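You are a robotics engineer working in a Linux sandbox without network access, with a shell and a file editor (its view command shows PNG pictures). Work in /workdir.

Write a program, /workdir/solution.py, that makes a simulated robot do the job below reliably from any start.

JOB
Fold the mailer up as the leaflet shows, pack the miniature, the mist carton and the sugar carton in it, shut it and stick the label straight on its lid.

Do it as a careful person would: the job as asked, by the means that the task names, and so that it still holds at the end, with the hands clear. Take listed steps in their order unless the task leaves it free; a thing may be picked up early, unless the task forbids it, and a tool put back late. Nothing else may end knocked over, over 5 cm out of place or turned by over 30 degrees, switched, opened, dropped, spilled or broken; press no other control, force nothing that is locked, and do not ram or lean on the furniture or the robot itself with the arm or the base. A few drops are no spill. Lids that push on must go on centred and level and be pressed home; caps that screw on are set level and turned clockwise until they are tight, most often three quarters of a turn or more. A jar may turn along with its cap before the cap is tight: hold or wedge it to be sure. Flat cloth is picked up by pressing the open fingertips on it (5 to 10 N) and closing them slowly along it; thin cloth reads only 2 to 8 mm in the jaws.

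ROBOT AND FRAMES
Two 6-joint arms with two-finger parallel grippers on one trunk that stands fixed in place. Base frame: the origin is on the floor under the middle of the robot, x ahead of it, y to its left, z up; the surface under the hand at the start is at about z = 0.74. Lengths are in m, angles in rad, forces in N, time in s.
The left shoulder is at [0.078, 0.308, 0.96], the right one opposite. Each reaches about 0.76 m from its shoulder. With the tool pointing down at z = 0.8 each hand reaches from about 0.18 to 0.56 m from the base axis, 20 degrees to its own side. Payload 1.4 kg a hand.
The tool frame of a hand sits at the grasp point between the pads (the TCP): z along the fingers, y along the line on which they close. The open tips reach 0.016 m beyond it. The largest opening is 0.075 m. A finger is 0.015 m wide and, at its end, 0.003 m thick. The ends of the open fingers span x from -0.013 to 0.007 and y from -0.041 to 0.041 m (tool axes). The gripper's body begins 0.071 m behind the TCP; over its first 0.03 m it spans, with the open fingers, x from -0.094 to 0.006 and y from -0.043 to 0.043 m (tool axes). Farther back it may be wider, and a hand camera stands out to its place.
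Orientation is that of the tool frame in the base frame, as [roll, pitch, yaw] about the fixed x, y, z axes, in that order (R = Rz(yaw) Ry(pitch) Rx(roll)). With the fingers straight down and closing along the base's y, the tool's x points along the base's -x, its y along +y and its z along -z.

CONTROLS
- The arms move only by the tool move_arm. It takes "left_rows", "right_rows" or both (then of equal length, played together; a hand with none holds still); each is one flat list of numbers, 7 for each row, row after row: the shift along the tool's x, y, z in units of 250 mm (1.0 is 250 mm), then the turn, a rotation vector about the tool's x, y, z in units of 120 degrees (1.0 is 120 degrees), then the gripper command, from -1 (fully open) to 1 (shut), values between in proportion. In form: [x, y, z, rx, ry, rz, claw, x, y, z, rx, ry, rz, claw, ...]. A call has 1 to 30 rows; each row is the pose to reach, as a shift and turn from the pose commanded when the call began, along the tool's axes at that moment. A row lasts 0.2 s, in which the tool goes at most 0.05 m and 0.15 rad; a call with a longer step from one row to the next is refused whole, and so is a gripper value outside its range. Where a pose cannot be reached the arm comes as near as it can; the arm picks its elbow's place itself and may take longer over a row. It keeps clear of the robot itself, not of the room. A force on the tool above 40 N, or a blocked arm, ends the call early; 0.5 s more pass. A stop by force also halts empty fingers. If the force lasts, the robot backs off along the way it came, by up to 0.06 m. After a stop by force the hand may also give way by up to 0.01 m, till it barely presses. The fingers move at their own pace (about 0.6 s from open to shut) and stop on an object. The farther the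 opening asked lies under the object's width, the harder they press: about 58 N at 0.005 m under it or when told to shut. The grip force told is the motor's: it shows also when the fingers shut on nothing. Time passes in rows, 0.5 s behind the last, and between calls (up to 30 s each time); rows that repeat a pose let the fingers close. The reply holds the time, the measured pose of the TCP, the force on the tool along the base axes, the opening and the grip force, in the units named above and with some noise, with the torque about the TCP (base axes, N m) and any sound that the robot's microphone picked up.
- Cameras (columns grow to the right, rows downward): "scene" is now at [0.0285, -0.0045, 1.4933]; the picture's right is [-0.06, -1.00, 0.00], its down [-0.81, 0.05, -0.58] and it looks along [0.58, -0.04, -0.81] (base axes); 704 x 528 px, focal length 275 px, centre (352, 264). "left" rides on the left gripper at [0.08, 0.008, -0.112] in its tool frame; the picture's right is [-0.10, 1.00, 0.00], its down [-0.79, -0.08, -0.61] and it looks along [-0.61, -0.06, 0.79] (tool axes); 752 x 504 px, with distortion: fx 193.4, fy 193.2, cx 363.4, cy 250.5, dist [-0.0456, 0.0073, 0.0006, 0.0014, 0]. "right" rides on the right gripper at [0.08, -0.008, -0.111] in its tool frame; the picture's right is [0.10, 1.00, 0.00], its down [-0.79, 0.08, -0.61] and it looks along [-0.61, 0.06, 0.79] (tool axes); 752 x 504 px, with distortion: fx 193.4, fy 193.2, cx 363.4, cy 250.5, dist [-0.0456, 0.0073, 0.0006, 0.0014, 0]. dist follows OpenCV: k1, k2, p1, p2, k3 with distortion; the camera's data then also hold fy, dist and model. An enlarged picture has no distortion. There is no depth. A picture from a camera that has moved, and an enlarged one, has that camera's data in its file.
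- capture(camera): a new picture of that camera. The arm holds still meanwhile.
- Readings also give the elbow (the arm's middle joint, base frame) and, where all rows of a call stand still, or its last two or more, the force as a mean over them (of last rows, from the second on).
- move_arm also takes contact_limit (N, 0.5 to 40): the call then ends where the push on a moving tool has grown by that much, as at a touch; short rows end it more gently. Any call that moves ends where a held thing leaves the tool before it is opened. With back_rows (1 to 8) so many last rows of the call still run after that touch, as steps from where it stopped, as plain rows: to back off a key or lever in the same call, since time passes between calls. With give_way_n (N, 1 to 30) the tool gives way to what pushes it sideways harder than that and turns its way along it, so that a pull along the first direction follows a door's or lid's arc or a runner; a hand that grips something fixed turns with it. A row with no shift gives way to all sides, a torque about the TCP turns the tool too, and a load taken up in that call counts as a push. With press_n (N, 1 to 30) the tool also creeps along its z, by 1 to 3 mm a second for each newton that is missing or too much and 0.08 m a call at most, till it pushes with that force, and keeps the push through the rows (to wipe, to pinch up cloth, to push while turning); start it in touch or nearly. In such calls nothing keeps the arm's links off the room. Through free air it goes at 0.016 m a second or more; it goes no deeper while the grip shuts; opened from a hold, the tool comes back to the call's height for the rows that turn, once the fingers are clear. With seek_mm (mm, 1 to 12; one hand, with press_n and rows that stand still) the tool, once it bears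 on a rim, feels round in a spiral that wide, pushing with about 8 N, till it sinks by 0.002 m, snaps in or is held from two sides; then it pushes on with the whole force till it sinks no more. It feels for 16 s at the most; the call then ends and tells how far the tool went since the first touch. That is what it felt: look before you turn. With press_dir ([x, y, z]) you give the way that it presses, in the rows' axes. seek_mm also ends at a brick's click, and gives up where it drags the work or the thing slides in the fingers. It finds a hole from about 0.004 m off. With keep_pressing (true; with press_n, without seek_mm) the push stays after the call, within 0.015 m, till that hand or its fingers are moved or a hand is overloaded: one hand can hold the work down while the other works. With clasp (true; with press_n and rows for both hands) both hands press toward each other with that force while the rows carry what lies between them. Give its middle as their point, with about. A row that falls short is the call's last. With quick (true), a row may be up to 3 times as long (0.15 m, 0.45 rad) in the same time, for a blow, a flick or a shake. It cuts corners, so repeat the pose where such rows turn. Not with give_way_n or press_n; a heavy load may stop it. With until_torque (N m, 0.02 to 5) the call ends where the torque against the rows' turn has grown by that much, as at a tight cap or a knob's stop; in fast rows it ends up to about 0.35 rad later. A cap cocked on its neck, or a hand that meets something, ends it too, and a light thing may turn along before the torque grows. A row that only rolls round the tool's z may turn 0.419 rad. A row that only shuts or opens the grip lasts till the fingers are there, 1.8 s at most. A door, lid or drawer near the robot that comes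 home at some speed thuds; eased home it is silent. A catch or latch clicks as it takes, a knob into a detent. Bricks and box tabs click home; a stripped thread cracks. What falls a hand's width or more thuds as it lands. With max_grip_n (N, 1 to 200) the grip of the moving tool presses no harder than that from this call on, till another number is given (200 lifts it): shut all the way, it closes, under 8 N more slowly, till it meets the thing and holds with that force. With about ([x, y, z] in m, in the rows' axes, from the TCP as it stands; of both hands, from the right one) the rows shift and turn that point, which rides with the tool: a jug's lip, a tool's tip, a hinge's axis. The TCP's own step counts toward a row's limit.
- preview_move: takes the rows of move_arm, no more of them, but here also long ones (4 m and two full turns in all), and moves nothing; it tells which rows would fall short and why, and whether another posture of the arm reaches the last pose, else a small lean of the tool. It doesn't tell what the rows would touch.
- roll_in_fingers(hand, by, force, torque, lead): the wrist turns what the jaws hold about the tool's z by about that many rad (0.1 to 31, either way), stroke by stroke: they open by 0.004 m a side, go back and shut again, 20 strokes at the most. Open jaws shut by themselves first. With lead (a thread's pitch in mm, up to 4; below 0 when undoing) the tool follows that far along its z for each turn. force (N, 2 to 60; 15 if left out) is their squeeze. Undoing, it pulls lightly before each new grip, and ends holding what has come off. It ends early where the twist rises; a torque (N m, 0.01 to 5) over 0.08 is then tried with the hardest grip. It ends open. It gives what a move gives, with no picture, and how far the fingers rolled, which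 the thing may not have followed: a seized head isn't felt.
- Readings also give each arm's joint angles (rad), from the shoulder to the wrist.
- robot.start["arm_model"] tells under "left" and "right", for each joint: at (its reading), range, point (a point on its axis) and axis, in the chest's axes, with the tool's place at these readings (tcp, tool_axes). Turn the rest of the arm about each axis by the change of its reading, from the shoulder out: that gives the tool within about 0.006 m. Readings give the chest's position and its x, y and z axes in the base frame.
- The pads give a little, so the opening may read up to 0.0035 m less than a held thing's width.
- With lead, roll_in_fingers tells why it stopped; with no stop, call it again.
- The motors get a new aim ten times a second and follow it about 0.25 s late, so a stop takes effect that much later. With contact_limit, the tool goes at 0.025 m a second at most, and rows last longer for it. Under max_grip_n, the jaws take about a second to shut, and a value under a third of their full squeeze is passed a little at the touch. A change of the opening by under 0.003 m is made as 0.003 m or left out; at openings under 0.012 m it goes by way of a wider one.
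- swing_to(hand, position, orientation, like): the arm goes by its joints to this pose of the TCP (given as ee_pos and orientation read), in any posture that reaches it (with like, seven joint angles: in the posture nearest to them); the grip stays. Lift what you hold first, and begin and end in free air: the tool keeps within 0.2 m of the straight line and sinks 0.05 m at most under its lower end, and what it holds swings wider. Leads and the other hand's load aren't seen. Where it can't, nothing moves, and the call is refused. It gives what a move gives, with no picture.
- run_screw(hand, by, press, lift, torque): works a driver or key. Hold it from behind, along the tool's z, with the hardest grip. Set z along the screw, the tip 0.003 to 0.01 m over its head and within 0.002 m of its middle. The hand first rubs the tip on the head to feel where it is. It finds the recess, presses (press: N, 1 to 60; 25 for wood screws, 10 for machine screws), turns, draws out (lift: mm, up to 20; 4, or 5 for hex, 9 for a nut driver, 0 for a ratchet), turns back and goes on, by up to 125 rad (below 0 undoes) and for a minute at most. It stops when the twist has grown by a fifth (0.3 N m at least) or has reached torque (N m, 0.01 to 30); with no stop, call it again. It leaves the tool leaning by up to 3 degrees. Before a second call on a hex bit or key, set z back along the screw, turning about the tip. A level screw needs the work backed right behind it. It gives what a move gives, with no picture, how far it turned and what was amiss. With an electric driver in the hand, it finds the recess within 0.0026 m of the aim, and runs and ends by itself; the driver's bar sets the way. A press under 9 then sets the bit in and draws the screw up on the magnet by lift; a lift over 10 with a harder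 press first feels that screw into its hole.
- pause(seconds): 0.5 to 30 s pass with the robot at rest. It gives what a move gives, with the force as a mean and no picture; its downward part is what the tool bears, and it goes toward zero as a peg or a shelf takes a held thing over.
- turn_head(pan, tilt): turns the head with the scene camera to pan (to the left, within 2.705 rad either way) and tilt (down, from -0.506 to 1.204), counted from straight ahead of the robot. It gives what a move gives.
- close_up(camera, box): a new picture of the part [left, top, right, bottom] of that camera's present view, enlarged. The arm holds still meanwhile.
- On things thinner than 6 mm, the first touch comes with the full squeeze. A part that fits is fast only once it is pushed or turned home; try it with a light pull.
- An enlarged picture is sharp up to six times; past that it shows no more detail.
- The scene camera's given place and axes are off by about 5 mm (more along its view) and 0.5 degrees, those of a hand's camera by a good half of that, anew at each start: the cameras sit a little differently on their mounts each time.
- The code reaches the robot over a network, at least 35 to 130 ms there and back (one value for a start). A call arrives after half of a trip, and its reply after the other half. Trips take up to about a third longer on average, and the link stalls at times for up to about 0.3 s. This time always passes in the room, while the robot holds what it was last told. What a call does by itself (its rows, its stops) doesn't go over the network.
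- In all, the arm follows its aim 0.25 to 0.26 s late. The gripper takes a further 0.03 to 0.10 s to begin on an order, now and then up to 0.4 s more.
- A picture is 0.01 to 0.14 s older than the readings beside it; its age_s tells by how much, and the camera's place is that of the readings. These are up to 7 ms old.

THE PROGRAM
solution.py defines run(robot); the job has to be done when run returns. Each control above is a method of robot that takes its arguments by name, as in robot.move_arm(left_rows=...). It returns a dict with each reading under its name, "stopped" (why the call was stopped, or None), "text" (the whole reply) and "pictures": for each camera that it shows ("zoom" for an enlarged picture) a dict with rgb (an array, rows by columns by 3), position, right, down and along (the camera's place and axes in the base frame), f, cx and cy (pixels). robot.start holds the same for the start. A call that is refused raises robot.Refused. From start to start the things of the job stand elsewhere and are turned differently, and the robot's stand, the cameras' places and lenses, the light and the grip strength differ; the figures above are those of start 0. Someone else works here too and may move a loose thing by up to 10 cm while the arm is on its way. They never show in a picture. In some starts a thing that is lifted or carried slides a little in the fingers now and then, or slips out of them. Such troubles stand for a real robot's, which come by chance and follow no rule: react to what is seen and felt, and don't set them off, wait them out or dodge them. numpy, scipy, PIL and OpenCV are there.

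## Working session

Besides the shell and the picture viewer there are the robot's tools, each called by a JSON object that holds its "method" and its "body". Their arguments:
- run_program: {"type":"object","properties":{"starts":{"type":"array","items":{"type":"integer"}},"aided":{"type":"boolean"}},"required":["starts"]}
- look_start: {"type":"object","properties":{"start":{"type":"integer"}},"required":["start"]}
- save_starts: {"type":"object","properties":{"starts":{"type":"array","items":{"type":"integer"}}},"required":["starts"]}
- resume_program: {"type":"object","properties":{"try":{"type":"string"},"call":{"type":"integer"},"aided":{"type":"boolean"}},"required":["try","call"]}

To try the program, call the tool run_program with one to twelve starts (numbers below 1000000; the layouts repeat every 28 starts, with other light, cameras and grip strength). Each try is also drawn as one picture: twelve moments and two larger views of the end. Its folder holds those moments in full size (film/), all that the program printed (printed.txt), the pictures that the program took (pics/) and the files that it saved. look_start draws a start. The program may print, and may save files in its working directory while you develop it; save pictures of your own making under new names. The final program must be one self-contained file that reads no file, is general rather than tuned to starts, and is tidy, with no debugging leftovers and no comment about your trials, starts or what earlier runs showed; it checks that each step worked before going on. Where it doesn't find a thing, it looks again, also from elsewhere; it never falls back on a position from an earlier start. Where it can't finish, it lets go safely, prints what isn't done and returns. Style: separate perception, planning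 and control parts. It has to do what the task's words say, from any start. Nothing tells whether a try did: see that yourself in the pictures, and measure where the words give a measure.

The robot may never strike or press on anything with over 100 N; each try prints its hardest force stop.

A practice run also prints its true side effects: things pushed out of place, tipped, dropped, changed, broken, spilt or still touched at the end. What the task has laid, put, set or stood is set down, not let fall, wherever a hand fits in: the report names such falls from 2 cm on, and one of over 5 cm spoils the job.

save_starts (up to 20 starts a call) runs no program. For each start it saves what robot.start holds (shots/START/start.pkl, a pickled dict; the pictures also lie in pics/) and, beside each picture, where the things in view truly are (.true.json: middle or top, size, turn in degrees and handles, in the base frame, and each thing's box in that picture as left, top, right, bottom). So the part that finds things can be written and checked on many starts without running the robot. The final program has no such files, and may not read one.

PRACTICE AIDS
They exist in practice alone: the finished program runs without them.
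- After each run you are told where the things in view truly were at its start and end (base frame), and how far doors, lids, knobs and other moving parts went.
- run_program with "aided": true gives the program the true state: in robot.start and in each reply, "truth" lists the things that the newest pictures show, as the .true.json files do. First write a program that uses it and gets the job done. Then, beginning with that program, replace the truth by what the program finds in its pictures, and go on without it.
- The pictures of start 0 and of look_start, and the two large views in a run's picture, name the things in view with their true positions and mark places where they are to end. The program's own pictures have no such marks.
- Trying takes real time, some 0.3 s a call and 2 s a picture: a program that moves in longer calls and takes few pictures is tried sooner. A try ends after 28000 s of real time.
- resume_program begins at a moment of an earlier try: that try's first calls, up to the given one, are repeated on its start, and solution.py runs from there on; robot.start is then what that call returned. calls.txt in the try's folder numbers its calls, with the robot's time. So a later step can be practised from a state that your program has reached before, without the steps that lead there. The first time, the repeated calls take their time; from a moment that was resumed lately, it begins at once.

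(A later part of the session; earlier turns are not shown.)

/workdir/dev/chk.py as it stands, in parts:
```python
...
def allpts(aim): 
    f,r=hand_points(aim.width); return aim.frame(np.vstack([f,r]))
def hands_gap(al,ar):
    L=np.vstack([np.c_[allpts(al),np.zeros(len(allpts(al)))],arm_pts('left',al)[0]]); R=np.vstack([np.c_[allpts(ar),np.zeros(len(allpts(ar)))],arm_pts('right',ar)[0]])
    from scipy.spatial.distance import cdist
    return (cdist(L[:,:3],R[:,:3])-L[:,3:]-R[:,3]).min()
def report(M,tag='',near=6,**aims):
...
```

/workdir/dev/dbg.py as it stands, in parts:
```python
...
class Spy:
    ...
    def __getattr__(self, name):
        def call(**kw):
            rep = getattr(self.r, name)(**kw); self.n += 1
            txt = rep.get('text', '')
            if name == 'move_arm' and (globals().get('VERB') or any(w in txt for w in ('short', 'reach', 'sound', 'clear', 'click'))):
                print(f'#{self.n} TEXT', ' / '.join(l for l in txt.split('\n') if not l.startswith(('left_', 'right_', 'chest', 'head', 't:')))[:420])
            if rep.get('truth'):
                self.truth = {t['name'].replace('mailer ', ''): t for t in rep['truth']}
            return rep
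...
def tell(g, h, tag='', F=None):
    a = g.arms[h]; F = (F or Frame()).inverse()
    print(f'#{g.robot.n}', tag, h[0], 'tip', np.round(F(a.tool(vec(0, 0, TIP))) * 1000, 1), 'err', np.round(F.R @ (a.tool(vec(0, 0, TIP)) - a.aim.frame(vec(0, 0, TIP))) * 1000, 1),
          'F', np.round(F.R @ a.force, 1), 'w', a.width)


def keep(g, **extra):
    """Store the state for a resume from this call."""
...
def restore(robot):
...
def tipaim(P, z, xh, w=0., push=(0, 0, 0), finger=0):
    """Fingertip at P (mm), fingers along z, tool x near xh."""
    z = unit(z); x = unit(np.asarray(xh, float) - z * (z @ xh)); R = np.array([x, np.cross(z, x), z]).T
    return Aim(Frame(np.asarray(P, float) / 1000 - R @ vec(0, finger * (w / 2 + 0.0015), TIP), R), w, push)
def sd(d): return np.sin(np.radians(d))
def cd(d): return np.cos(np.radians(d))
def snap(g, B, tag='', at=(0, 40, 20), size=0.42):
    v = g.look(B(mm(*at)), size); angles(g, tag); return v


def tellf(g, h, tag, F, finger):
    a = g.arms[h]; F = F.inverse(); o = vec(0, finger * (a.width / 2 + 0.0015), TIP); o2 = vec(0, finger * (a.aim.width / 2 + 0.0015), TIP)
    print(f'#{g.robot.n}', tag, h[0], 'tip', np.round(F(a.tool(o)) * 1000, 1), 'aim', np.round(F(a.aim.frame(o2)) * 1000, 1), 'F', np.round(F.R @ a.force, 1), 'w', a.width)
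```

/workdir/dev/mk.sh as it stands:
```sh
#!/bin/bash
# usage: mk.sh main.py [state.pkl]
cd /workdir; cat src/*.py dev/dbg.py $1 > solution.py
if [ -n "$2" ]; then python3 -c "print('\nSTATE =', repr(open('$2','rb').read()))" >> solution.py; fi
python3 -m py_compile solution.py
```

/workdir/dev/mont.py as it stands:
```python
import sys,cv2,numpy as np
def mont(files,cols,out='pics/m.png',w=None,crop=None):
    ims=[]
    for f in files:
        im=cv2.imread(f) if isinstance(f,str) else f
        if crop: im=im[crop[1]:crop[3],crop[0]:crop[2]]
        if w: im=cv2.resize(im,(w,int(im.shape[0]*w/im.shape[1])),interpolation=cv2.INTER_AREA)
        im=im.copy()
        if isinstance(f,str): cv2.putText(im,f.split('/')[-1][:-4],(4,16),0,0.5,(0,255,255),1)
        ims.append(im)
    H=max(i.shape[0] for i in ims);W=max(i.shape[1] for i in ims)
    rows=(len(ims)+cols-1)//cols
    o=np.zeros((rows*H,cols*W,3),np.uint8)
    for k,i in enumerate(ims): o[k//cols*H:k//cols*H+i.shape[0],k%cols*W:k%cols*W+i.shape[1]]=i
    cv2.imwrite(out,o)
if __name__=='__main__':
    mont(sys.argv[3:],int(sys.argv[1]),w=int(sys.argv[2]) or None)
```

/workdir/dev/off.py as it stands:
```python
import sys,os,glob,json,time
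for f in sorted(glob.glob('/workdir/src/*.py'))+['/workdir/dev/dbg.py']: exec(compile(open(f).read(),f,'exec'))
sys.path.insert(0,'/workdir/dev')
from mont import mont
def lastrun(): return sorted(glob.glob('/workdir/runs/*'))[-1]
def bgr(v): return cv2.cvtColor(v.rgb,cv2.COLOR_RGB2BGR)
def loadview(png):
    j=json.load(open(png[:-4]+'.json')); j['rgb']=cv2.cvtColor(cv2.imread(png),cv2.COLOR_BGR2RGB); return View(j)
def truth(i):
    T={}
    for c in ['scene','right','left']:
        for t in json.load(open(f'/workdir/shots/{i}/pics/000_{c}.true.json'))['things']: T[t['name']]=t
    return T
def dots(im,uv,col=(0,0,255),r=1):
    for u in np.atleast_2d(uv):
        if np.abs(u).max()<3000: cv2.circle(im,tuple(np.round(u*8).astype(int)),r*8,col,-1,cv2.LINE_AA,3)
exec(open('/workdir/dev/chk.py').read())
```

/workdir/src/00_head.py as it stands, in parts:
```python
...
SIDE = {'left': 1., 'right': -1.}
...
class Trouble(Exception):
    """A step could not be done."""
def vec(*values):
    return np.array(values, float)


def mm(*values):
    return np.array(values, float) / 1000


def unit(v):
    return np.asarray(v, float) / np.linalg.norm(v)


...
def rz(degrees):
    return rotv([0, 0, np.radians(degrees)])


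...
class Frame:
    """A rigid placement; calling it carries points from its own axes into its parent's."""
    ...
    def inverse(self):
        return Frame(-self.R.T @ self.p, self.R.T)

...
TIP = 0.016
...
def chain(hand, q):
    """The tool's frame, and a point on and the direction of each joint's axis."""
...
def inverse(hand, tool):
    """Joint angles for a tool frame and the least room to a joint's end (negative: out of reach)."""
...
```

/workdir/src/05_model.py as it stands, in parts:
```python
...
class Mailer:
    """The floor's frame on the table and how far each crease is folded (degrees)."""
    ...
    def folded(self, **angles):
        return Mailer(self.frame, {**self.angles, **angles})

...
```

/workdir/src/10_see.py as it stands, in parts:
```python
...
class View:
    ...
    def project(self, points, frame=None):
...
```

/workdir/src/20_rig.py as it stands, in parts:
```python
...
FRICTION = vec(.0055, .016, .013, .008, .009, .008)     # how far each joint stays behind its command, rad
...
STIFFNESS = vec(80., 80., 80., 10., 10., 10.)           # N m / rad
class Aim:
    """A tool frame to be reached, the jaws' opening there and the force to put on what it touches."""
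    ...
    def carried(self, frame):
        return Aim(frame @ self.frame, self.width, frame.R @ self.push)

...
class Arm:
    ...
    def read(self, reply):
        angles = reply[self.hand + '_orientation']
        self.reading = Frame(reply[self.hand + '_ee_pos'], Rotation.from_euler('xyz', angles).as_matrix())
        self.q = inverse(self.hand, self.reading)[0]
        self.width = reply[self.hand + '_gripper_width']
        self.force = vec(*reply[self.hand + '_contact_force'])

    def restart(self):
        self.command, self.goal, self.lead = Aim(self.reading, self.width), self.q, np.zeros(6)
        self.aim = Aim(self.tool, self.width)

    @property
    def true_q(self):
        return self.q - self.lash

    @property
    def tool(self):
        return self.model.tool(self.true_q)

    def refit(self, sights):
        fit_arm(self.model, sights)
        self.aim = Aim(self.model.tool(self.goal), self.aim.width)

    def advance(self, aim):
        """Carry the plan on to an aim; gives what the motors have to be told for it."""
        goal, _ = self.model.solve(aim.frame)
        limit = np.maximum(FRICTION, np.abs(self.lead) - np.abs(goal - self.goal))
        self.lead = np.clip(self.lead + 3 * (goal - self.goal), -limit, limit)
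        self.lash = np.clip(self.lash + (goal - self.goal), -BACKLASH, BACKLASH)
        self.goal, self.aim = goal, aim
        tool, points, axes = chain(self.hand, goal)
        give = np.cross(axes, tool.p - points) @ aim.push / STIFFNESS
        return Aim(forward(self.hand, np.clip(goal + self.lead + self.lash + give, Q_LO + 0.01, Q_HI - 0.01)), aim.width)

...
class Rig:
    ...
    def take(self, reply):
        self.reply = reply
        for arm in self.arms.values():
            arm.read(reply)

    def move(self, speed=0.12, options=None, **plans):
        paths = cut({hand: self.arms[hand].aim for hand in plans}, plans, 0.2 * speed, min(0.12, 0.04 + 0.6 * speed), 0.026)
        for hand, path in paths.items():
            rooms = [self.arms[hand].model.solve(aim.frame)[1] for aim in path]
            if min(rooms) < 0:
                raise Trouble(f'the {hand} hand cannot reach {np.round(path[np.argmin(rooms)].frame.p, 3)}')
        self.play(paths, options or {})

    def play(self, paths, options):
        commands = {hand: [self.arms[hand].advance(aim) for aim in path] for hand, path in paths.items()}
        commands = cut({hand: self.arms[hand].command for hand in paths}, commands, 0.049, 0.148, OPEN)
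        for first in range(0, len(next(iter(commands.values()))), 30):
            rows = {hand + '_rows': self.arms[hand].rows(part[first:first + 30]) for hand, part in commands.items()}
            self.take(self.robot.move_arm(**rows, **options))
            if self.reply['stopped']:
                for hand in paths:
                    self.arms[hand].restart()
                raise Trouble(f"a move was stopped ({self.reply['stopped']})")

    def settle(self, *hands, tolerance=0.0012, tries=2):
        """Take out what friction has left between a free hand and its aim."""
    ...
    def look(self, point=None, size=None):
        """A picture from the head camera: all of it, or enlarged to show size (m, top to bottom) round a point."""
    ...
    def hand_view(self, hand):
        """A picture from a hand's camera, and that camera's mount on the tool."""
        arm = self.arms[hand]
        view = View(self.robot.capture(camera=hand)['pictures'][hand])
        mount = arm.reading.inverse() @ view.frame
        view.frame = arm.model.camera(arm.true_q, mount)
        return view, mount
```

```bash
cd /workdir && cat > /tmp/a.py <<'E'
exec(open('/workdir/dev/off.py').read())
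import re
D=pickle.load(open('runs/014_start5/prev.pkl','rb'))
import collections
print(collections.Counter(m for t,*_ in D for m in re.findall(r'row \d+: ([^;]*)',t)))
res=[]
for t,fl,fr,W in D:
    m=re.findall(r'row (\d+): ([^;]*)',t)
    if any('other arm' not in b for a,b in m): continue
    k=min([int(a) for a,b in m]) if m else None
    def gap(i): return hands_gap(Aim(Frame(*fl[i]),W['left']),Aim(Frame(*fr[i]),W['right']))*1000
    if k is None: res.append((0,gap(29),min(gap(i) for i in range(0,30,3))))
    elif k>1: res.append((1,gap(k-2),gap(k-1)))
res=np.array(res); a=res[res[:,0]==1]; print(len(a),np.percentile(a[:,2],[0,5,25,50,75,90,95,100]),np.percentile(a[:,1],[0,5,25,50,75,95,100])); b=res[res[:,0]==0]; print(len(b),np.percentile(b[:,2],[0,5,25,50]))
for t,fl,fr,W in D:
    if 'body' in t:
        h='left' if re.search(r"left hand would[^\n]*body",t) else 'right'; k=int(re.search(r"row (\d+): the arm would meet the robot's body",t).group(1))
        f=Frame(*(fl if h=='left' else fr)[k-1]); p=np.vstack([allpts(Aim(f,W[h]))]); i=np.argmin(np.maximum(p[:,0]-0.14,p[:,2]-0.865)); print(h,k,np.round(f.p,3),np.round(p[i],3),np.round(np.degrees(inverse(h,f)[0])))
E
python3 /tmp/a.py
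```

```text
Counter({'the arm would meet the other arm': 58, "the arm would meet the robot's body": 22})
58 [-28.2116 -12.3006   1.1326   2.0963   5.1527  19.3669  35.6555  52.0689] [-24.8041  -9.3786   1.1422   2.6607   6.9648  43.0038  59.4651]
180 [-66.4143 -32.5611 -14.3615   0.7845]
left 1 [0.305 0.135 0.823] [0.134 0.12  0.866] [ 30.  -3. 167. -29.  96.  65.]
left 1 [0.281 0.085 0.795] [0.11  0.059 0.828] [ 55.  10. 150.  -7. 124.  74.]
right 1 [ 0.255 -0.159  0.779] [ 0.134 -0.093  0.853] [ 34.   2. 159.   1. 102.  84.]
right 1 [ 0.274 -0.164  0.795] [ 0.151 -0.141  0.866] [ 46.   0. 159.  -0.  95. -88.]
left 1 [0.281 0.098 0.789] [0.119 0.133 0.848] [ 24.  27. 169. -65.  69.  68.]
right 1 [ 0.247 -0.093  0.788] [ 0.122 -0.057  0.849] [ 67.  20. 137.  18. 109. -71.]
right 1 [ 0.301 -0.137  0.781] [ 0.143 -0.119  0.857] [ 29.   9. 157. -18.  95.  63.]
right 1 [ 0.318 -0.139  0.796] [ 0.145 -0.146  0.831] [ 28.   8. 164. -36.  95.  51.]
left 1 [0.291 0.136 0.827] [0.128 0.203 0.839] [ 38.  -8. 166. -27.  95.   4.]
left 1 [0.319 0.084 0.807] [0.149 0.058 0.846] [ 48.  12. 141.  -1. 120.  66.]
right 1 [ 0.281 -0.107  0.78 ] [ 0.112 -0.13   0.827] [ 34.  16. 168. -52.  86.  38.]
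left 1 [0.258 0.139 0.809] [0.114 0.135 0.836] [ 40.  -8. 162.  -5. 104.  58.]
left 1 [0.293 0.149 0.811] [0.121 0.148 0.846] [ 27.  -2. 171. -35.  93.  56.]
right 1 [ 0.256 -0.103  0.803] [ 0.135 -0.162  0.856] [ 34.   5. 149.  -1.  75.  18.]
left 1 [0.248 0.177 0.788] [0.11  0.151 0.829] [ 41.   0. 155.   5. 109.  36.]
left 1 [0.318 0.175 0.793] [0.15 0.21 0.83] [  0.  26. 166. -58.  55.  47.]
right 1 [ 0.246 -0.131  0.769] [ 0.122 -0.227  0.847] [ 16.  19. 157. -21.  55.  23.]
left 1 [0.279 0.169 0.802] [0.13  0.158 0.848] [ 27.  -5. 162.  -8.  96.  52.]
left 1 [0.302 0.092 0.802] [0.131 0.087 0.844] [ 50.  11. 143.  -1. 119.  58.]
right 1 [ 0.266 -0.084  0.776] [ 0.147 -0.191  0.851] [ 20.  28. 149. -25.  48.  39.]
right 1 [ 0.306 -0.156  0.809] [ 0.139 -0.195  0.852] [ 16.   3. 165. -33.  70.  19.]
right 1 [ 0.296 -0.103  0.803] [ 0.16  -0.078  0.843] [ 60.  14. 147.  -3. 113. -82.]
```

```bash
cd /workdir && cat > /tmp/a.py <<'E'
exec(open('/workdir/dev/off.py').read())
import re
from scipy.spatial.distance import cdist
D=pickle.load(open('runs/014_start5/prev.pkl','rb'))
def near(al,ar):
    L=allpts(al);R=allpts(ar); d=cdist(L,R); i,j=np.unravel_index(d.argmin(),d.shape)
    return round(d.min()*1000),np.round(al.frame.inverse()(L[i])*1000),np.round(ar.frame.inverse()(R[j])*1000)
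for t,fl,fr,W in D:
    m=re.findall(r'row (\d+): ([^;]*)',t)
    if any('other arm' not in b for a,b in m): continue
    k=min([int(a) for a,b in m]) if m else None
    def A(i): return Aim(Frame(*fl[i]),W['left']),Aim(Frame(*fr[i]),W['right'])
    if k and k>1:
        n=near(*A(k-1))
        if n[0]>9: print('fail',n,W['left'],W['right'],round(hands_gap(*A(k-1))*1000))
cnt=0
for t,fl,fr,W in D:
    if 'every row' in t:
        def A(i): return Aim(Frame(*fl[i]),W['left']),Aim(Frame(*fr[i]),W['right'])
        ns=[near(*A(i)) for i in range(0,30,2)]; k=[i for i,n in enumerate(ns) if n[0]<3]
        if k and cnt<14: cnt+=1; print('ok',k[0]*2,ns[k[0]])
E
python3 /tmp/a.py
```

```text
fail (15, array([-94., -43., -71.]), array([ -94.,   43., -100.])) 0.0 0.0 15
fail (15, array([-68., -54., -38.]), array([ -94.,  -43., -100.])) 0.075 0.0 15
fail (27, array([-98.,  60., -70.]), array([-98., -37., -70.])) 0.075 0.075 27
fail (52, array([ -94.,   43., -100.]), array([-81., -43., -90.])) 0.0 0.0 52
fail (44, array([  6.,  -6., -12.]), array([-98., -60., -54.])) 0.0 0.075 44
fail (34, array([-83., -20., -46.]), array([ -94.,   43., -100.])) 0.0 0.075 34
fail (11, array([ -45.,  -30., -125.]), array([ 104.,   26., -100.])) 0.0 0.0 11
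fail (19, array([-53., -57., -46.]), array([   6.,   43., -100.])) 0.075 0.0 19
fail (20, array([-26., -38.,  -4.]), array([ -94.,  -43., -100.])) 0.075 0.075 20
fail (47, array([  6., -43., -71.]), array([ -94.,   43., -100.])) 0.0 0.075 43
fail (14, array([   6.,  -43., -100.]), array([-44.,  43., -71.])) 0.0 0.0 14
fail (10, array([-98., -38., -54.]), array([ -94.,   31., -100.])) 0.075 0.075 10
fail (16, array([-24., -57., -46.]), array([  -6.,   43., -100.])) 0.075 0.0 16
ok 20 (1, array([ -94.,   31., -100.]), array([  76.,   26., -100.]))
ok 20 (2, array([ -4., -59., -54.]), array([-56., -38., -30.]))
ok 20 (1, array([-68.,  -0., -38.]), array([-26.,  37., -12.]))
ok 18 (2, array([-98.,  38., -70.]), array([ -44.,   30., -110.]))
ok 28 (2, array([  90.,  -26., -100.]), array([-10.,  38., -12.]))
ok 18 (1, array([-26., -44., -12.]), array([-36.,  44., -14.]))
ok 20 (2, array([-81., -31., -90.]), array([ 104.,   13., -140.]))
ok 20 (2, array([-94.,  31., -71.]), array([ 104.,   13., -127.]))
ok 16 (1, array([-56., -31., -81.]), array([-94., -43., -90.]))
ok 16 (1, array([-88.,   0., -62.]), array([-98.,  37., -54.]))
ok 20 (1, array([-29.,  13., -30.]), array([-98.,  60., -54.]))
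ok 14 (2, array([-63.,  37., -46.]), array([  90.,   -0., -140.]))
ok 14 (1, array([ -31.,  -18., -100.]), array([ 104.,   26., -100.]))
ok 22 (2, array([-68., -17., -38.]), array([-88.,  22., -62.]))
```

```bash
cd /workdir && python3 - <<'E'
s=open('src/20_rig.py').read()
s=s.replace('''    def refit(self, sights):''','''    @property
    def load(self):
        """The force that the fingertips put on what they touch, from how far the joints are bent."""
        tool, points, axes = chain(self.hand, self.q)
        levers = np.cross(axes, tool(vec(0, 0, TIP)) - points) / (STIFFNESS * FRICTION)[:, None]
        bent = (inverse(self.hand, self.command.frame)[0] - self.q) / FRICTION
        return np.linalg.lstsq(levers, bent, rcond=None)[0]

    def refit(self, sights):''')
s=s.replace("give = np.cross(axes, tool.p - points) @ aim.push / STIFFNESS","give = np.cross(axes, tool(vec(0, 0, TIP)) - points) @ aim.push / STIFFNESS")
s=s.replace('''            self.take(self.robot.move_arm(**rows, **options))''','''            verdict = self.robot.preview_move(**rows)['text']
            if 'fall short' in verdict:
                for hand in paths:
                    self.arms[hand].restart(told[hand])
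                raise Trouble(verdict)
            self.take(self.robot.move_arm(**rows, **options))''')
s=s.replace('''            rows = {hand + '_rows': self''','''            told = {hand: self.arms[hand].command for hand in paths}
            rows = {hand + '_rows': self''')
s=s.replace('''    def restart(self):
        self.command, self.goal, self.lead = Aim(self.reading, self.width), self.q, np.zeros(6)''','''    def restart(self, command=None):
        self.command, self.goal, self.lead = command or Aim(self.reading, self.width), self.q, np.zeros(6)''')
open('src/20_rig.py','w').write(s)
s=open('dev/dbg.py').read()
s=s.replace("'F', np.round(F.R @ a.force, 1)","'L', np.round(F.R @ a.load, 1)").replace("('short', 'reach', 'sound', 'clear', 'click')","('short', 'sound', 'click')")
open('dev/dbg.py','w').write(s)
E
cat > dev/e6.py <<'E'

def run(robot):
    g, st = restore(robot); B = st['blank']
    def go(speed=0.1, **k): g.move(speed=speed, **{h: [a.carried(B) for a in v] for h, v in k.items()})
    zr=(-sd(20),0,-cd(20))
    def H(z,push=(0,0,0)): return tipaim((10, 35, z), zr, (0,-1, 0), push=push)
    go(right=[H(150),H(15)]); go(0.03, right=[H(3), H(3,(-2, -1, -20))])
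    x=-30
    def arc(a,r,off=0): return (x, -46.5-r*cd(a)-off*sd(a), 1.5+r*sd(a)-off*cd(a))
    def S(tag): snap(g, B, tag, (-20, -70, 0), 0.16)
    for tilt,F in ((50,4),(50,8),(35,4),(35,8),(20,6)):
      try:
        z = (0, sd(tilt), -cd(tilt)); X = (-1, 0, 0)
        def T(P,push=(0,0,0),w=0.03): return tipaim(P,z,X,w,push,finger=-1)
        go(left=[T((x, -122, 60)), T((x, -122, 12))]); g.settle('left')
        go(0.03, left=[T((x, -122, 0.5), (0, 0, 0))])
        go(0.02, left=[T((x, -114, 0.5), (0, 0, -1)), T((x, -114, 0.5), (0, F, -1))]); tellf(g, 'left', 'in', B, -1)
        for a in (8,16,30):
            go(0.02, left=[T(arc(a,67.5), (0, F*cd(a), -F*sd(a)))]); tellf(g, 'left', a, B, -1)
            S(f'{tilt} {F} {a}')
        go(0.03, left=[T(arc(30,67)),T(arc(25,90))])
        S('free')
        def V(P,push=(0,0,0)): return tipaim(P,(0,0.5,-1),X,0.0,push)
        go(left=[V((x,-105,50))]); go(0.04,left=[V((x,-105,3)),V((x,-105,3),(0,0,-8))]); S('pressed'); go(left=[V((x,-105,50))]); S('after')
      except Trouble as e: print(e)
E
dev/mk.sh dev/e6.py runs/006_start5/state36.pkl
```

```text
(no output)
```

{"method": "resume_program", "body": {"try": "006_start5", "call": 36, "aided": true}}

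```text
start 5: the program ran to its end; ended at 131 s after 101 calls; force stops 0; side effects: gs box is still touched; picture: runs/015_start5/film.png
truly, at the start (base frame, m): mailer middle [0.425, -0.045, 0.741], turned -96.0 degrees; miniature middle [0.374, 0.265, 0.75], turned -5.0 degrees; mailer inside top [0.429, -0.046, 0.743], turned -96.0 degrees; mist carton middle [0.59, 0.196, 0.748], turned -11.0 degrees; sugar carton middle [0.428, 0.373, 0.748], turned 153.0 degrees; label middle [0.407, -0.37, 0.815], turned -101.0 degrees; label feeder middle [0.456, -0.38, 0.777], turned -101.0 degrees; mailer right inner wall middle [0.405, -0.244, 0.741], turned to -0.0 degrees (shut 90.0, open 0.0); mailer right wall top middle [0.409, -0.208, 0.741], turned to -0.0 degrees (shut 90.0, open 0.0); mailer right front ear middle [0.336, -0.147, 0.741], turned to -0.0 degrees (shut 90.0, open 0.0); mailer right outer wall middle [0.412, -0.172, 0.741], turned to -0.0 degrees (shut 90.0, open 0.0); mailer right back ear middle [0.492, -0.163, 0.741], turned to 0.0 degrees (shut 90.0, open 0.0)
truly, at the end (base frame, m): mailer middle [0.425, -0.045, 0.741], turned -96.0 degrees; miniature middle [0.374, 0.265, 0.75], turned -5.0 degrees; mailer inside top [0.429, -0.045, 0.743], turned -96.0 degrees; mist carton middle [0.59, 0.196, 0.748], turned -11.0 degrees; sugar carton middle [0.428, 0.373, 0.748], turned 153.0 degrees; label middle [0.407, -0.37, 0.815], turned -101.0 degrees; mailer back wall middle [0.505, -0.053, 0.742], turned to 0.0 degrees (shut 90.0, open 0.0); mailer front wall middle [0.345, -0.037, 0.742], turned to -0.0 degrees (shut 90.0, open 0.0); mailer right back ear middle [0.492, -0.162, 0.742], turned to 0.0 degrees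 (shut 90.0, open 0.0); mailer left front ear middle [0.358, 0.073, 0.742], turned to 0.0 degrees (shut 90.0, open 0.0); mailer right outer wall middle [0.412, -0.171, 0.742], turned to 0.0 degrees (shut 90.0, open 0.0); mailer lid middle [0.582, -0.061, 0.742], turned to -0.0 degrees (shut 90.0, open 0.0); mailer left back ear middle [0.514, 0.057, 0.742], turned to 0.0 degrees (shut 90.0, open 0.0); mailer right front ear middle [0.336, -0.147, 0.742], turned to 0.0 degrees (shut 90.0, open 0.0); mailer left outer wall middle [0.437, 0.082, 0.742], turned to 0.0 degrees (shut 90.0, open 0.0); mailer right wall top middle [0.409, -0.208, 0.742], turned to -0.0 degrees (shut 90.0, open 0.0)
truly, parts that move: mailer right inner wall turns from 90 (shut) to 0 (open) degrees: -0 at the start, -0 to -0 on the way, -0 at the end; mailer right wall top turns from 90 (shut) to 0 (open) degrees: -0 at the start, -0 to -0 on the way, -0 at the end; mailer right front ear turns from 90 (shut) to 0 (open) degrees: -0 at the start, -0 to -0 on the way, 0 at the end; mailer right outer wall turns from 90 (shut) to 0 (open) degrees: -0 at the start, -0 to -0 on the way, 0 at the end; mailer right back ear turns from 90 (shut) to 0 (open) degrees: 0 at the start, 0 to 0 on the way, 0 at the end; mailer back wall turns from 90 (shut) to 0 (open) degrees: -0 at the start, -0 to -0 on the way, 0 at the end; mailer front wall turns from 90 (shut) to 0 (open) degrees: 0 at the start, 0 to 4.6 on the way, -0 at the end; mailer lid turns from 90 (shut) to 0 (open) degrees: -0 at the start, -0 to -0 on the way, -0 at the end
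left hand would fall short: row 2 (row 2: the arm would meet the robot's body; short by 0.016 m and 0.0 rad; no clear posture reaches the last pose from here; it does with the tool turned by [0.017, 0.262, -0.017] rad about the base axes)
left hand would fall short: row 4 (row 4: the arm would meet the robot's body; short by 0.015 m and 0.0 rad; no clear posture reaches the last pose from here; it does with the tool turned by [0.017, 0.262, -0.017] rad about the base axes)
#57 in l tip [ -30.  -112.3    3.5] aim [ -30.  -114.     0.5] L [ 0.5  5.7 -3.2] w 0.0293
#59 8 l tip [ -26.6 -100.9   17.2] aim [ -30.  -113.3   10.9] L [-0.   0.8  0.6] w 0.029
#60 t=81.6 35 4 8 [0.425, -0.045, 0.741] -96.0 0 
#62 16 l tip [-24.8 -98.6  26. ] aim [ -30.  -111.4   20.1] L [-0.7  0.2 -0.3] w 0.029
#63 t=83.0 35 4 16 [0.425, -0.045, 0.741] -96.0 0 
#65 30 l tip [-29.5 -95.7  37.9] aim [ -30.  -105.    35.2] L [-0.4  0.4 -1.3] w 0.029
#66 t=84.9 35 4 30 [0.425, -0.045, 0.741] -96.0 0 
#69 t=86.9 free [0.425, -0.045, 0.741] -96.0 0 
#74 t=90.9 pressed [0.425, -0.045, 0.741] -96.0 0 
#77 t=92.5 after [0.425, -0.045, 0.741] -96.0 0 
#87 in l tip [ -29.3 -111.7    2.8] aim [ -30.  -114.     0.5] L [ 0.4  9.1 -2.6] w 0.0307
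#89 8 l tip [-28.2 -90.   20.1] aim [ -30.  -113.3   10.9] L [0.1 0.7 1.5] w 0.0302
#90 t=100.6 35 8 8 [0.425, -0.045, 0.741] -96.0 0 fw=1
#92 16 l tip [-25.8 -85.5  32.4] aim [ -30.  -111.4   20.1] L [-0.3 -0.  -0.2] w 0.0302
#93 t=102.0 35 8 16 [0.425, -0.045, 0.741] -96.0 0 fw=1
#95 30 l tip [-28.7 -86.9  38.6] aim [ -30.  -105.    35.2] L [-0.4  0.2 -0.8] w 0.0302
#96 t=103.8 35 8 30 [0.425, -0.045, 0.741] -96.0 0 fw=1
#99 t=106.3 free [0.425, -0.045, 0.741] -96.0 0 fw=1
#104 t=110.2 pressed [0.425, -0.045, 0.741] -96.0 0 
#107 t=111.9 after [0.425, -0.045, 0.741] -96.0 0 
#117 in l tip [ -31.7 -111.6    1.8] aim [ -30.  -114.     0.5] L [-0.3  5.9 -2. ] w 0.0302
#119 8 l tip [ -32.  -111.3    7.6] aim [ -30.  -113.3   10.9] L [-0.2  4.   2.4] w 0.0304
#120 t=119.6 20 6 8 [0.425, -0.045, 0.741] -96.0 0 fw=5
#122 16 l tip [-26.  -88.1  26.3] aim [ -30.  -111.4   20.1] L [-0.2  0.2  1.5] w 0.0299
#123 t=121.0 20 6 16 [0.425, -0.045, 0.741] -96.0 0 
#125 30 l tip [-26.7 -84.6  35.9] aim [ -30.  -105.    35.2] L [-0.5 -0.4 -0.1] w 0.0299
#126 t=122.8 20 6 30 [0.425, -0.045, 0.741] -96.0 0 
#129 t=125.0 free [0.425, -0.045, 0.741] -96.0 0 
#134 t=128.9 pressed [0.425, -0.045, 0.741] -96.0 0 
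#137 t=130.6 after [0.425, -0.045, 0.741] -96.0 0
```

```bash
cd /workdir && cat >> dev/dbg.py <<'E'


def tip(hand, P, lean=(0, 0), x=270, w=0., push=(0, 0, 0), finger=None):
    """Left-hand wording, mirrored for the right."""
    m = vec(SIDE[hand], 1, 1)
    z = unit(m * [np.tan(np.radians(lean[0])), np.tan(np.radians(lean[1])), -1]); xh = m * [cd(x), sd(x), 0]
    y = unit(np.cross(z, xh)); R = np.array([np.cross(y, z), y, z]).T
    f = 0 if finger is None else np.sign(y @ (m * finger))
    return Aim(Frame(m * mm(*P) - R @ vec(0, f * (w / 1000 / 2 + 0.0015), TIP), R), w / 1000, m * push)


def tt(g, h, tag, F, finger=None):
    a = g.arms[h]; f = 0 if finger is None else np.sign(a.tool.R[:, 1] @ F.R @ (vec(SIDE[h], 1, 1) * finger)); F = F.inverse()
    o = vec(0, f * (a.width / 2 + 0.0015), TIP); o2 = vec(0, f * (a.aim.width / 2 + 0.0015), TIP)
    r = lambda v: ','.join(f'{x:.0f}' for x in v)
    print(f'  {tag} {h[0]} tip {r(F(a.tool(o)) * 1000)} aim {r(F(a.aim.frame(o2)) * 1000)} L {np.round(F.R @ a.load, 1)} w {a.width * 1000:.1f}')
E
cat > /tmp/a.py <<'E'
exec(open('/workdir/dev/off.py').read())
for B in (Frame([0.425,-0.045,0.74],rz(-96)),Frame([0.40,0,0.74],rz(-90))):
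  M=Mailer(B)
  report(M,'scoop',left=tip('left',(-30,-120,1),(0,20),180,30,finger=(0,-1,0)).carried(B),right=tip('right',(-20,140,3),(15,25),270).carried(B))
  H=tip('right',(-35,37,3),(25,0),270).carried(B)
  for a in (10,40,70,100,130,160,175):
    r=50;off=4
    P=(-45,-46.5-r*cd(a)-off*sd(a),1.5+r*sd(a)-off*cd(a))
    A=tip('left',P,(25,40),170).carried(B)
    report(M.folded(front=a),f'a={a} minx {allpts(A)[allpts(A)[:,2]<0.87,0].min():.3f}',left=A,right=H)
E
python3 /tmp/a.py
```

```text
scoop | l room 1.15 tbl 15 | r room 1.08 tbl 14 | gap 75
a=10 minx 0.188 | l room 0.60 tbl 14 front:-0 | r room 0.97 tbl 16 | gap 91
a=40 minx 0.207 | l room 0.62 tbl 38 front:-1 | r room 0.97 tbl 16 | gap 85
a=70 minx 0.227 | l room 0.67 tbl 55 front:2 | r room 0.97 tbl 16 | gap 68
a=100 minx 0.253 | l room 0.75 tbl 59 | r room 0.97 tbl 16 | gap 49
a=130 minx 0.277 | l room 0.82 tbl 50 | r room 0.97 tbl 16 | gap 36
a=160 minx 0.293 | l room 0.88 tbl 30 | r room 0.97 tbl 16 | gap 38
a=175 minx 0.293 | l room 0.88 tbl 17 | r room 0.97 tbl 16 | gap 42
scoop | l room 1.04 tbl 15 | r room 1.05 tbl 14 | gap 75
a=10 minx 0.155 | l room 0.46 tbl 14 front:-0 | r room 0.95 tbl 16 | gap 91
a=40 minx 0.181 | l room 0.47 tbl 38 front:-1 | r room 0.95 tbl 16 | gap 85
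a=70 minx 0.201 | l room 0.51 tbl 55 front:2 | r room 0.95 tbl 16 | gap 68
a=100 minx 0.227 | l room 0.57 tbl 59 | r room 0.95 tbl 16 | gap 49
a=130 minx 0.251 | l room 0.63 tbl 50 | r room 0.95 tbl 16 | gap 36
a=160 minx 0.267 | l room 0.67 tbl 30 | r room 0.95 tbl 16 | gap 38
a=175 minx 0.262 | l room 0.69 tbl 17 | r room 0.95 tbl 16 | gap 42
```

```bash
cd /workdir && cat > dev/e8.py <<'E'

def run(robot):
    g, st = restore(robot); B = st['blank']
    def go(speed=0.1, **k): g.move(speed=speed, **{h: [a.carried(B) for a in v] for h, v in k.items()})
    def S(tag): snap(g, B, tag, (0, 20, 0), 0.3)
    def H(z,push=(0,0,0)): return tip('right',(0,150,z),(15,25),270,push=push)
    go(right=[H(150),H(15)]); go(0.03, right=[H(3), H(3,(0, 0, -16))])
    def T(y,z,push=(0,0,0)): return tip('left',(-30,y,z),(0,20),180,30,push,finger=(0,-1,0))
    go(left=[T(-122, 60), T(-122, 12)]); g.settle('left')
    go(0.03, left=[T(-122, 0.5)])
    F=4
    go(0.02, left=[T(-114, 0.5, (0, 0, -1)), T(-114, 0.5, (0, F, -1))]); tt(g, 'left', 'in', B, (0,-1,0))
    for z in (10,25,50,75):
        go(0.03, left=[T(-114+z*z/400, z, (0, F, 0))]); tt(g, 'left', z, B, (0,-1,0)); S(z)
    go(0.04, left=[T(-100,70),T(-130,60)]); S('free')
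    def P(a,r=50,off=4,push=0): return tip('left',(-45,-46.5-r*cd(a)-off*sd(a),1.5+r*sd(a)-off*cd(a)),(25,40),170,push=push*vec(0,sd(a),cd(a)))
    def U(y,z): return tip('left',(-45,y,z),(25,40),170)
    go(left=[U(-125,30),U(-125,5)]); go(0.03,left=[U(-102,3)]); tt(g,'left','under',B); S('under')
    def H2(z,push=(0,0,0)): return tip('right',(-35,37,z),(25,0),270,push=push)
    go(right=[H(3),H(50),H2(50)]); go(0.04,right=[H2(3),H2(3,(-2,0,-16))]); S('held')
    last=10
    for a in (25,50,80,110,140,165,178):
        go(0.04,left=[P(b,push=2) for b in np.linspace(last,a,4)[1:]]); last=a; tt(g,'left',a,B); S(a)
    go(0.04,left=[P(178,push=8)]); tt(g,'left',a,B); S('pressed')
    go(0.08,left=[P(b) for b in (178,150,120,90,60)]); S('free')
    keep(g,blank=B)
    go(left=[U(-100,90),U(-30,90),U(-30,58)])
    for a in (70,45,20,3):
        go(0.05,left=[P(b,55,-4,-2) for b in (a+20,a+10,a)]); tt(g,'left',a,B); S(a)
        go(0.08,left=[P(b,55,-4) for b in np.linspace(a,95,4)]); S('free')
E
dev/mk.sh dev/e8.py runs/006_start5/state36.pkl
```

```text
(no output)
```

{"method": "resume_program", "body": {"try": "006_start5", "call": 36, "aided": true}}

```text
start 5: the program crashed; ended at 82 s after 26 calls; force stops 0; side effects: gs box lid is still touched; picture: runs/016_start5/film.png
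truly, at the start (base frame, m): mailer middle [0.425, -0.045, 0.741], turned -96.0 degrees; miniature middle [0.374, 0.265, 0.75], turned -5.0 degrees; mailer inside top [0.429, -0.046, 0.743], turned -96.0 degrees; mist carton middle [0.59, 0.196, 0.748], turned -11.0 degrees; sugar carton middle [0.428, 0.373, 0.748], turned 153.0 degrees; label middle [0.407, -0.37, 0.815], turned -101.0 degrees; label feeder middle [0.456, -0.38, 0.777], turned -101.0 degrees; mailer right inner wall middle [0.405, -0.244, 0.741], turned to -0.0 degrees (shut 90.0, open 0.0); mailer right wall top middle [0.409, -0.208, 0.741], turned to -0.0 degrees (shut 90.0, open 0.0); mailer right front ear middle [0.336, -0.147, 0.741], turned to -0.0 degrees (shut 90.0, open 0.0); mailer right outer wall middle [0.412, -0.172, 0.741], turned to -0.0 degrees (shut 90.0, open 0.0); mailer right back ear middle [0.492, -0.163, 0.741], turned to 0.0 degrees (shut 90.0, open 0.0)
truly, at the end (base frame, m): mailer middle [0.425, -0.045, 0.742], turned -96.0 degrees; miniature middle [0.374, 0.265, 0.75], turned -5.0 degrees; mailer inside top [0.429, -0.046, 0.743], turned -96.0 degrees; mist carton middle [0.59, 0.196, 0.748], turned -11.0 degrees; sugar carton middle [0.428, 0.373, 0.748], turned 153.0 degrees; label middle [0.407, -0.37, 0.815], turned -101.0 degrees; mailer lid middle [0.583, -0.061, 0.741], turned to 0.1 degrees (shut 90.0, open 0.0); mailer front wall middle [0.346, -0.037, 0.742], turned to 0.4 degrees (shut 90.0, open 0.0); mailer back wall middle [0.505, -0.053, 0.742], turned to -0.1 degrees (shut 90.0, open 0.0); mailer tuck flap middle [0.657, -0.068, 0.741], turned to 0.0 degrees (shut 90.0, open 0.0); mailer left front ear middle [0.358, 0.072, 0.742], turned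 to -0.0 degrees (shut 90.0, open 0.0); mailer right lid wing middle [0.571, -0.166, 0.742], turned to 0.0 degrees (shut 90.0, open 0.0); mailer left lid wing middle [0.592, 0.045, 0.742], turned to 0.0 degrees (shut 90.0, open 0.0); mailer right back ear middle [0.492, -0.163, 0.742], turned to 0.0 degrees (shut 90.0, open 0.0); mailer left back ear middle [0.514, 0.057, 0.742], turned to 0.0 degrees (shut 90.0, open 0.0); mailer left outer wall middle [0.437, 0.081, 0.742], turned to 0.1 degrees (shut 90.0, open 0.0)
truly, parts that move: mailer right inner wall turns from 90 (shut) to 0 (open) degrees: -0 at the start, -0 to -0 on the way, -0 at the end; mailer right wall top turns from 90 (shut) to 0 (open) degrees: -0 at the start, -0 to -0 on the way, -0 at the end; mailer right front ear turns from 90 (shut) to 0 (open) degrees: -0 at the start, -0 to -0 on the way, -0 at the end; mailer right outer wall turns from 90 (shut) to 0 (open) degrees: -0 at the start, -0 to -0 on the way, 0 at the end; mailer right back ear turns from 90 (shut) to 0 (open) degrees: 0 at the start, 0 to 0 on the way, 0 at the end; mailer lid turns from 90 (shut) to 0 (open) degrees: -0 at the start, -0 to 1.1 on the way, 0.1 at the end; mailer back wall turns from 90 (shut) to 0 (open) degrees: -0 at the start, -0.1 to 1.1 on the way, -0.1 at the end; mailer tuck flap turns from 90 (shut) to 0 (open) degrees: -0 at the start, -0 to -0 on the way, 0 at the end
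  in l tip -29,-113,2 aim -30,-114,0 L [-0.3  4.6 -2.8] w 29.3
  10 l tip -29,-112,10 aim -30,-114,10 L [0.  3.5 0.8] w 29.3
#58 t=80.7 10 [0.425, -0.045, 0.745] -96.0 2 bw=1 l=1
  25 l tip -26,-95,34 aim -30,-112,25 L [0.1 0.8 1. ] w 29.0
#61 t=82.1 25 [0.425, -0.045, 0.742] -96.0 0 
Traceback (most recent call last):
  File "solution.py", line 718, in run
    go(0.03, left=[T(-114+z*z/400, z, (0, F, 0))]); tt(g, 'left', z, B, (0,-1,0)); S(z)
    ~~^^^^^^^^^^^^^^^^^^^^^^^^^^^^^^^^^^^^^^^^^^^^
  File "solution.py", line 708, in go
    def go(speed=0.1, **k): g.move(speed=speed, **{h: [a.carried(B) for a in v] for h, v in k.items()})
                            ~~~~~~^^^^^^^^^^^^^^^^^^^^^^^^^^^^^^^^^^^^^^^^^^^^^^^^^^^^^^^^^^^^^^^^^^^^^
  File "solution.py", line 523, in move
    self.play(paths, options or {})
    ~~~~~~~~~^^^^^^^^^^^^^^^^^^^^^^
  File "solution.py", line 535, in play
    raise Trouble(verdict)
<run_path>.Trouble: left hand would fall short: row 4, 5 (row 4: the arm would meet the other arm; short by 0.004 m and 0.0 rad; no clear posture reaches the last pose from here; it does with the tool turned by [0.157, -0.175, 0.105] rad about the base axes)
```

```bash
cd /workdir && cat > dev/e8.py <<'E'

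def run(robot):
    g, st = restore(robot); B = st['blank']
    def go(speed=0.1, **k): g.move(speed=speed, **{h: [a.carried(B) for a in v] for h, v in k.items()})
    def S(tag): snap(g, B, tag, (-150, 0, 0), 0.2)
    def H(z,push=(0,0,0)): return tip('right',(-20,0,z),(15,0),270,w=60,push=push)
    go(right=[H(150),H(15)]); go(0.03, right=[H(3), H(3,(0, 0, -16))])
    for tilt,F,v in ((20,4,0.15),(0,4,0.15),(45,4,0.15),(20,2,0.15),(45,2,0.15),(10,2,0.03),(45,2,0.03),(55,4,0.03)):
      try:
        def T(x,z,push=(0,0,0)): return tip('left',(x,-25,z),(tilt,0),270,30,push,finger=(-1,0,0))
        go(left=[T(-240, 40), T(-240, 12)]); g.settle('left')
        go(0.03, left=[T(-240, 0.5)])
        go(0.02, left=[T(-232, 0.5, (0, 0, -1)), T(-232, 0.5, (F, 0, -1))]); tt(g, 'left', 'in', B, (-1,0,0))
        go(v, left=[T(-232+z*z/230, z, (F, 0, 0)) for z in (15,30)]); tt(g, 'left', 'up', B, (-1,0,0)); S((tilt,F,v))
        g.robot.pause(seconds=2); S('later')
        go(0.06, left=[T(-228,30),T(-245,30)]); S('free')
        def V(z,push=(0,0,0)): return tip('left',(-220,0,z),(10,0),270,0,push)
        go(left=[V(50)]); go(0.05,left=[V(3),V(3,(0,0,-6))]); go(left=[V(40)]); S('flattened')
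      except Trouble as e: print(e)
E
dev/mk.sh dev/e8.py runs/006_start5/state36.pkl
```

```text
(no output)
```

{"method": "resume_program", "body": {"try": "006_start5", "call": 36, "aided": true}}

```text
start 5: the program ran to its end; ended at 211 s after 207 calls; force stops 0; side effects: gs box is still touched; picture: runs/017_start5/film.png
truly, at the start (base frame, m): mailer middle [0.425, -0.045, 0.741], turned -96.0 degrees; miniature middle [0.374, 0.265, 0.75], turned -5.0 degrees; mailer inside top [0.429, -0.046, 0.743], turned -96.0 degrees; mist carton middle [0.59, 0.196, 0.748], turned -11.0 degrees; sugar carton middle [0.428, 0.373, 0.748], turned 153.0 degrees; label middle [0.407, -0.37, 0.815], turned -101.0 degrees; label feeder middle [0.456, -0.38, 0.777], turned -101.0 degrees; mailer right inner wall middle [0.405, -0.244, 0.741], turned to -0.0 degrees (shut 90.0, open 0.0); mailer right wall top middle [0.409, -0.208, 0.741], turned to -0.0 degrees (shut 90.0, open 0.0); mailer right front ear middle [0.336, -0.147, 0.741], turned to -0.0 degrees (shut 90.0, open 0.0); mailer right outer wall middle [0.412, -0.172, 0.741], turned to -0.0 degrees (shut 90.0, open 0.0); mailer right back ear middle [0.492, -0.163, 0.741], turned to 0.0 degrees (shut 90.0, open 0.0)
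truly, at the end (base frame, m): mailer middle [0.425, -0.046, 0.741], turned -96.0 degrees; miniature middle [0.374, 0.265, 0.75], turned -5.0 degrees; mailer inside top [0.429, -0.046, 0.743], turned -96.0 degrees; mist carton middle [0.59, 0.196, 0.748], turned -11.0 degrees; sugar carton middle [0.428, 0.373, 0.748], turned 153.0 degrees; label middle [0.407, -0.37, 0.815], turned -101.0 degrees; mailer left inner wall middle [0.444, 0.153, 0.742], turned to 0.0 degrees (shut 90.0, open 0.0); mailer left wall top middle [0.44, 0.117, 0.742], turned to -0.0 degrees (shut 90.0, open 0.0); mailer front wall middle [0.345, -0.038, 0.742], turned to 0.0 degrees (shut 90.0, open 0.0); mailer back wall middle [0.504, -0.054, 0.742], turned to 0.0 degrees (shut 90.0, open 0.0); mailer right outer wall middle [0.412, -0.172, 0.742], turned to 0.0 degrees (shut 90.0, open 0.0); mailer left outer wall middle [0.437, 0.08, 0.742], turned to 0.0 degrees (shut 90.0, open 0.0); mailer right front ear middle [0.336, -0.148, 0.742], turned to 0.0 degrees (shut 90.0, open 0.0); mailer right back ear middle [0.492, -0.163, 0.742], turned to 0.0 degrees (shut 90.0, open 0.0); mailer right wall top middle [0.409, -0.209, 0.742], turned to -0.0 degrees (shut 90.0, open 0.0); mailer left back ear middle [0.513, 0.056, 0.742], turned to 0.0 degrees (shut 90.0, open 0.0)
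truly, parts that move: mailer right inner wall turns from 90 (shut) to 0 (open) degrees: -0 at the start, -0 to -0 on the way, -0 at the end; mailer right wall top turns from 90 (shut) to 0 (open) degrees: -0 at the start, -0 to -0 on the way, -0 at the end; mailer right front ear turns from 90 (shut) to 0 (open) degrees: -0 at the start, -0 to -0 on the way, 0 at the end; mailer right outer wall turns from 90 (shut) to 0 (open) degrees: -0 at the start, -0 to -0 on the way, 0 at the end; mailer right back ear turns from 90 (shut) to 0 (open) degrees: 0 at the start, 0 to 0 on the way, 0 at the end; mailer front wall turns from 90 (shut) to 0 (open) degrees: 0 at the start, 0 to 0 on the way, 0 at the end; mailer back wall turns from 90 (shut) to 0 (open) degrees: -0 at the start, -0 to -0 on the way, 0 at the end; mailer left outer wall turns from 90 (shut) to 0 (open) degrees: -0 at the start, -0 to 7.3 on the way, 0 at the end
t=86.2 flattened [0.425, -0.045, 0.741] -96.0 0 
  in l tip -220,-25,3 aim -232,-25,0 L [ 2.5 -0.1 -2.8] w 30.4
  up l tip -206,-22,32 aim -228,-25,30 L [0.4 0.  2.9] w 30.2
#81 t=93.5 (0, 4, 0.15) [0.425, -0.045, 0.741] -96.0 0 
#83 t=93.5 later [0.425, -0.045, 0.741] -96.0 0 
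#86 t=98.0 free [0.425, -0.045, 0.741] -96.0 0 
#93 t=103.0 flattened [0.425, -0.045, 0.741] -96.0 0 
  in l tip -231,-27,1 aim -232,-25,0 L [ 5.2  0.1 -2.7] w 29.6
  up l tip -212,-33,35 aim -228,-25,30 L [ 0.  -0.1  0.9] w 29.6
#106 t=111.3 (45, 4, 0.15) [0.425, -0.046, 0.741] -96.0 0 
#108 t=111.3 later [0.425, -0.046, 0.741] -96.0 0 
#111 t=115.8 free [0.425, -0.046, 0.741] -96.0 0 
#118 t=121.7 flattened [0.425, -0.046, 0.741] -96.0 0 
  in l tip -232,-27,1 aim -232,-25,0 L [ 3.3 -0.  -5.4] w 30.2
  up l tip -223,-24,32 aim -228,-25,30 L [ 0.9 -0.1  0.4] w 30.2
#131 t=128.6 (20, 2, 0.15) [0.425, -0.046, 0.741] -96.0 0 liw=1 lwt=1
#133 t=128.6 later [0.425, -0.046, 0.741] -96.0 0 liw=1 lwt=1
#136 t=132.8 free [0.425, -0.046, 0.741] -96.0 0 liw=1 lwt=1
#143 t=137.6 flattened [0.425, -0.046, 0.741] -96.0 0 
  in l tip -232,-27,1 aim -232,-25,0 L [ 3.8  0.  -2.7] w 29.9
  up l tip -219,-31,32 aim -228,-25,30 L [0.3 0.  0.8] w 29.9
#156 t=145.7 (45, 2, 0.15) [0.425, -0.046, 0.741] -96.0 0 
#158 t=145.7 later [0.425, -0.046, 0.741] -96.0 0 
#161 t=149.9 free [0.425, -0.046, 0.741] -96.0 0 
#168 t=155.7 flattened [0.425, -0.046, 0.741] -96.0 0 
  in l tip -237,-28,0 aim -232,-25,1 L [ 3.7 -0.  -4.7] w 30.2
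  up l tip -228,-27,32 aim -228,-25,30 L [2.3 0.5 1.6] w 30.2
#181 t=163.4 (10, 2, 0.03) [0.425, -0.046, 0.741] -96.0 0 liw=5 low=7 lwt=6
#183 t=163.4 later [0.425, -0.046, 0.741] -96.0 0 liw=5 low=7 lwt=6
#186 t=167.5 free [0.425, -0.046, 0.741] -96.0 0 
#193 t=172.4 flattened [0.425, -0.046, 0.741] -96.0 0 
  in l tip -232,-27,1 aim -232,-25,0 L [ 3.6 -0.  -2.3] w 29.9
  up l tip -221,-31,33 aim -228,-25,30 L [ 1.3  0.1 -0.3] w 29.9
#206 t=181.3 (45, 2, 0.03) [0.425, -0.046, 0.741] -96.0 0 
#208 t=181.3 later [0.425, -0.046, 0.741] -96.0 0 
#211 t=185.5 free [0.425, -0.046, 0.741] -96.0 0 
#218 t=191.3 flattened [0.425, -0.046, 0.741] -96.0 0 
  in l tip -230,-24,3 aim -232,-25,0 L [ 4.6  0.  -1.3] w 30.2
  up l tip -215,-31,36 aim -228,-25,30 L [ 0.9 -0.   0.4] w 29.9
#231 t=200.4 (55, 4, 0.03) [0.425, -0.046, 0.741] -96.0 0 
#233 t=200.4 later [0.425, -0.046, 0.741] -96.0 0 
#236 t=204.7 free [0.425, -0.046, 0.741] -96.0 0 
#243 t=210.8 flattened [0.425, -0.046, 0.741] -96.0 0
```

```bash
cd /workdir && cat >> dev/dbg.py <<'E'


_HV = {}
def hzoom(g, h, p, r=30, name=None):
    if h not in _HV:
        v, mount = g.hand_view(h); _HV[h] = (v, mount)
    v, mount = _HV[h]; u = v.project(np.asarray(p, float), mount)
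    rgb = g.robot.close_up(camera=h, box=[int(u[0] - r * 1.5), int(u[1] - r), int(u[0] + r * 1.5), int(u[1] + r)])['pictures']['zoom']['rgb']
    if name: cv2.imwrite(name + '.png', cv2.cvtColor(np.ascontiguousarray(rgb), cv2.COLOR_RGB2BGR))
    return rgb
def ang(g, *names):
    T = g.robot.truth
    return [round(T[n]['now']) if n in T else None for n in names]
E
cat > dev/e8.py <<'E'

def run(robot):
    g, st = restore(robot); B = st['blank']
    def go(speed=0.1, **k): g.move(speed=speed, **{h: [a.carried(B) for a in v] for h, v in k.items()})
    def H(z,push=(0,0,0)): return tip('right',(-20,0,z),(15,0),270,w=60,push=push)
    go(right=[H(150),H(15)]); go(0.03, right=[H(3), H(3,(0, 0, -16))])
    a=g.arms['left']
    for n,(tilt,F,v) in enumerate(((10,2,.03),(10,2,.03),(45,2,.03),(0,2,.03),(-8,2,.03),(5,1,.03),(5,3,.03),(5,5,.03),(10,2,.01),(20,1,.01),(20,2,.03),(30,2,.01),(5,2,.08),(10,2,.03))):
      try:
        def T(x,z,push=(0,0,0)): return tip('left',(x,-25,z),(tilt,0),270,30,push,finger=(-1,0,0))
        def now():
            f=np.sign(a.tool.R[:,1]@B.R@vec(-1,0,0)); p=B.inverse()(a.tool(vec(0,f*(a.width/2+.0015),TIP)))*1000; L=B.R.T@a.load
            return f'({p[0]:.1f},{p[2]:.1f} L {L[0]:.1f},{L[2]:.1f})',f
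        go(left=[T(-238, 40), T(-238, 10)]); g.settle('left')
        go(0.03, left=[T(-238, 0.5)]); s=now()[0]
        go(0.02, left=[T(-232, 0.5), T(-232, 0.5, (F, 0, 0))]); s+=now()[0]; f=now()[1]
        if n<4: hzoom(g,'left',(0,f*.0165,.014),16,f'z{n}a')
        go(v, left=[T(-232, 6, (F, 0, 0))]); s+=now()[0]
        if n<4: hzoom(g,'left',(0,f*.0165,.014),16,f'z{n}b')
        go(v, left=[T(-232+z*z/230, z, (F, 0, 0)) for z in (15,30)]); s+=now()[0]
        if n<4: hzoom(g,'left',(0,f*.0165,.014),16,f'z{n}c')
        g.look(B(mm(-150,0,0)),0.2); print((tilt,F,v),s,ang(g,'left outer wall'))
        go(0.06, left=[T(-228,30),T(-245,30)])
      except Trouble as e: print(e)
E
dev/mk.sh dev/e8.py runs/006_start5/state36.pkl
```

```text
(no output)
```

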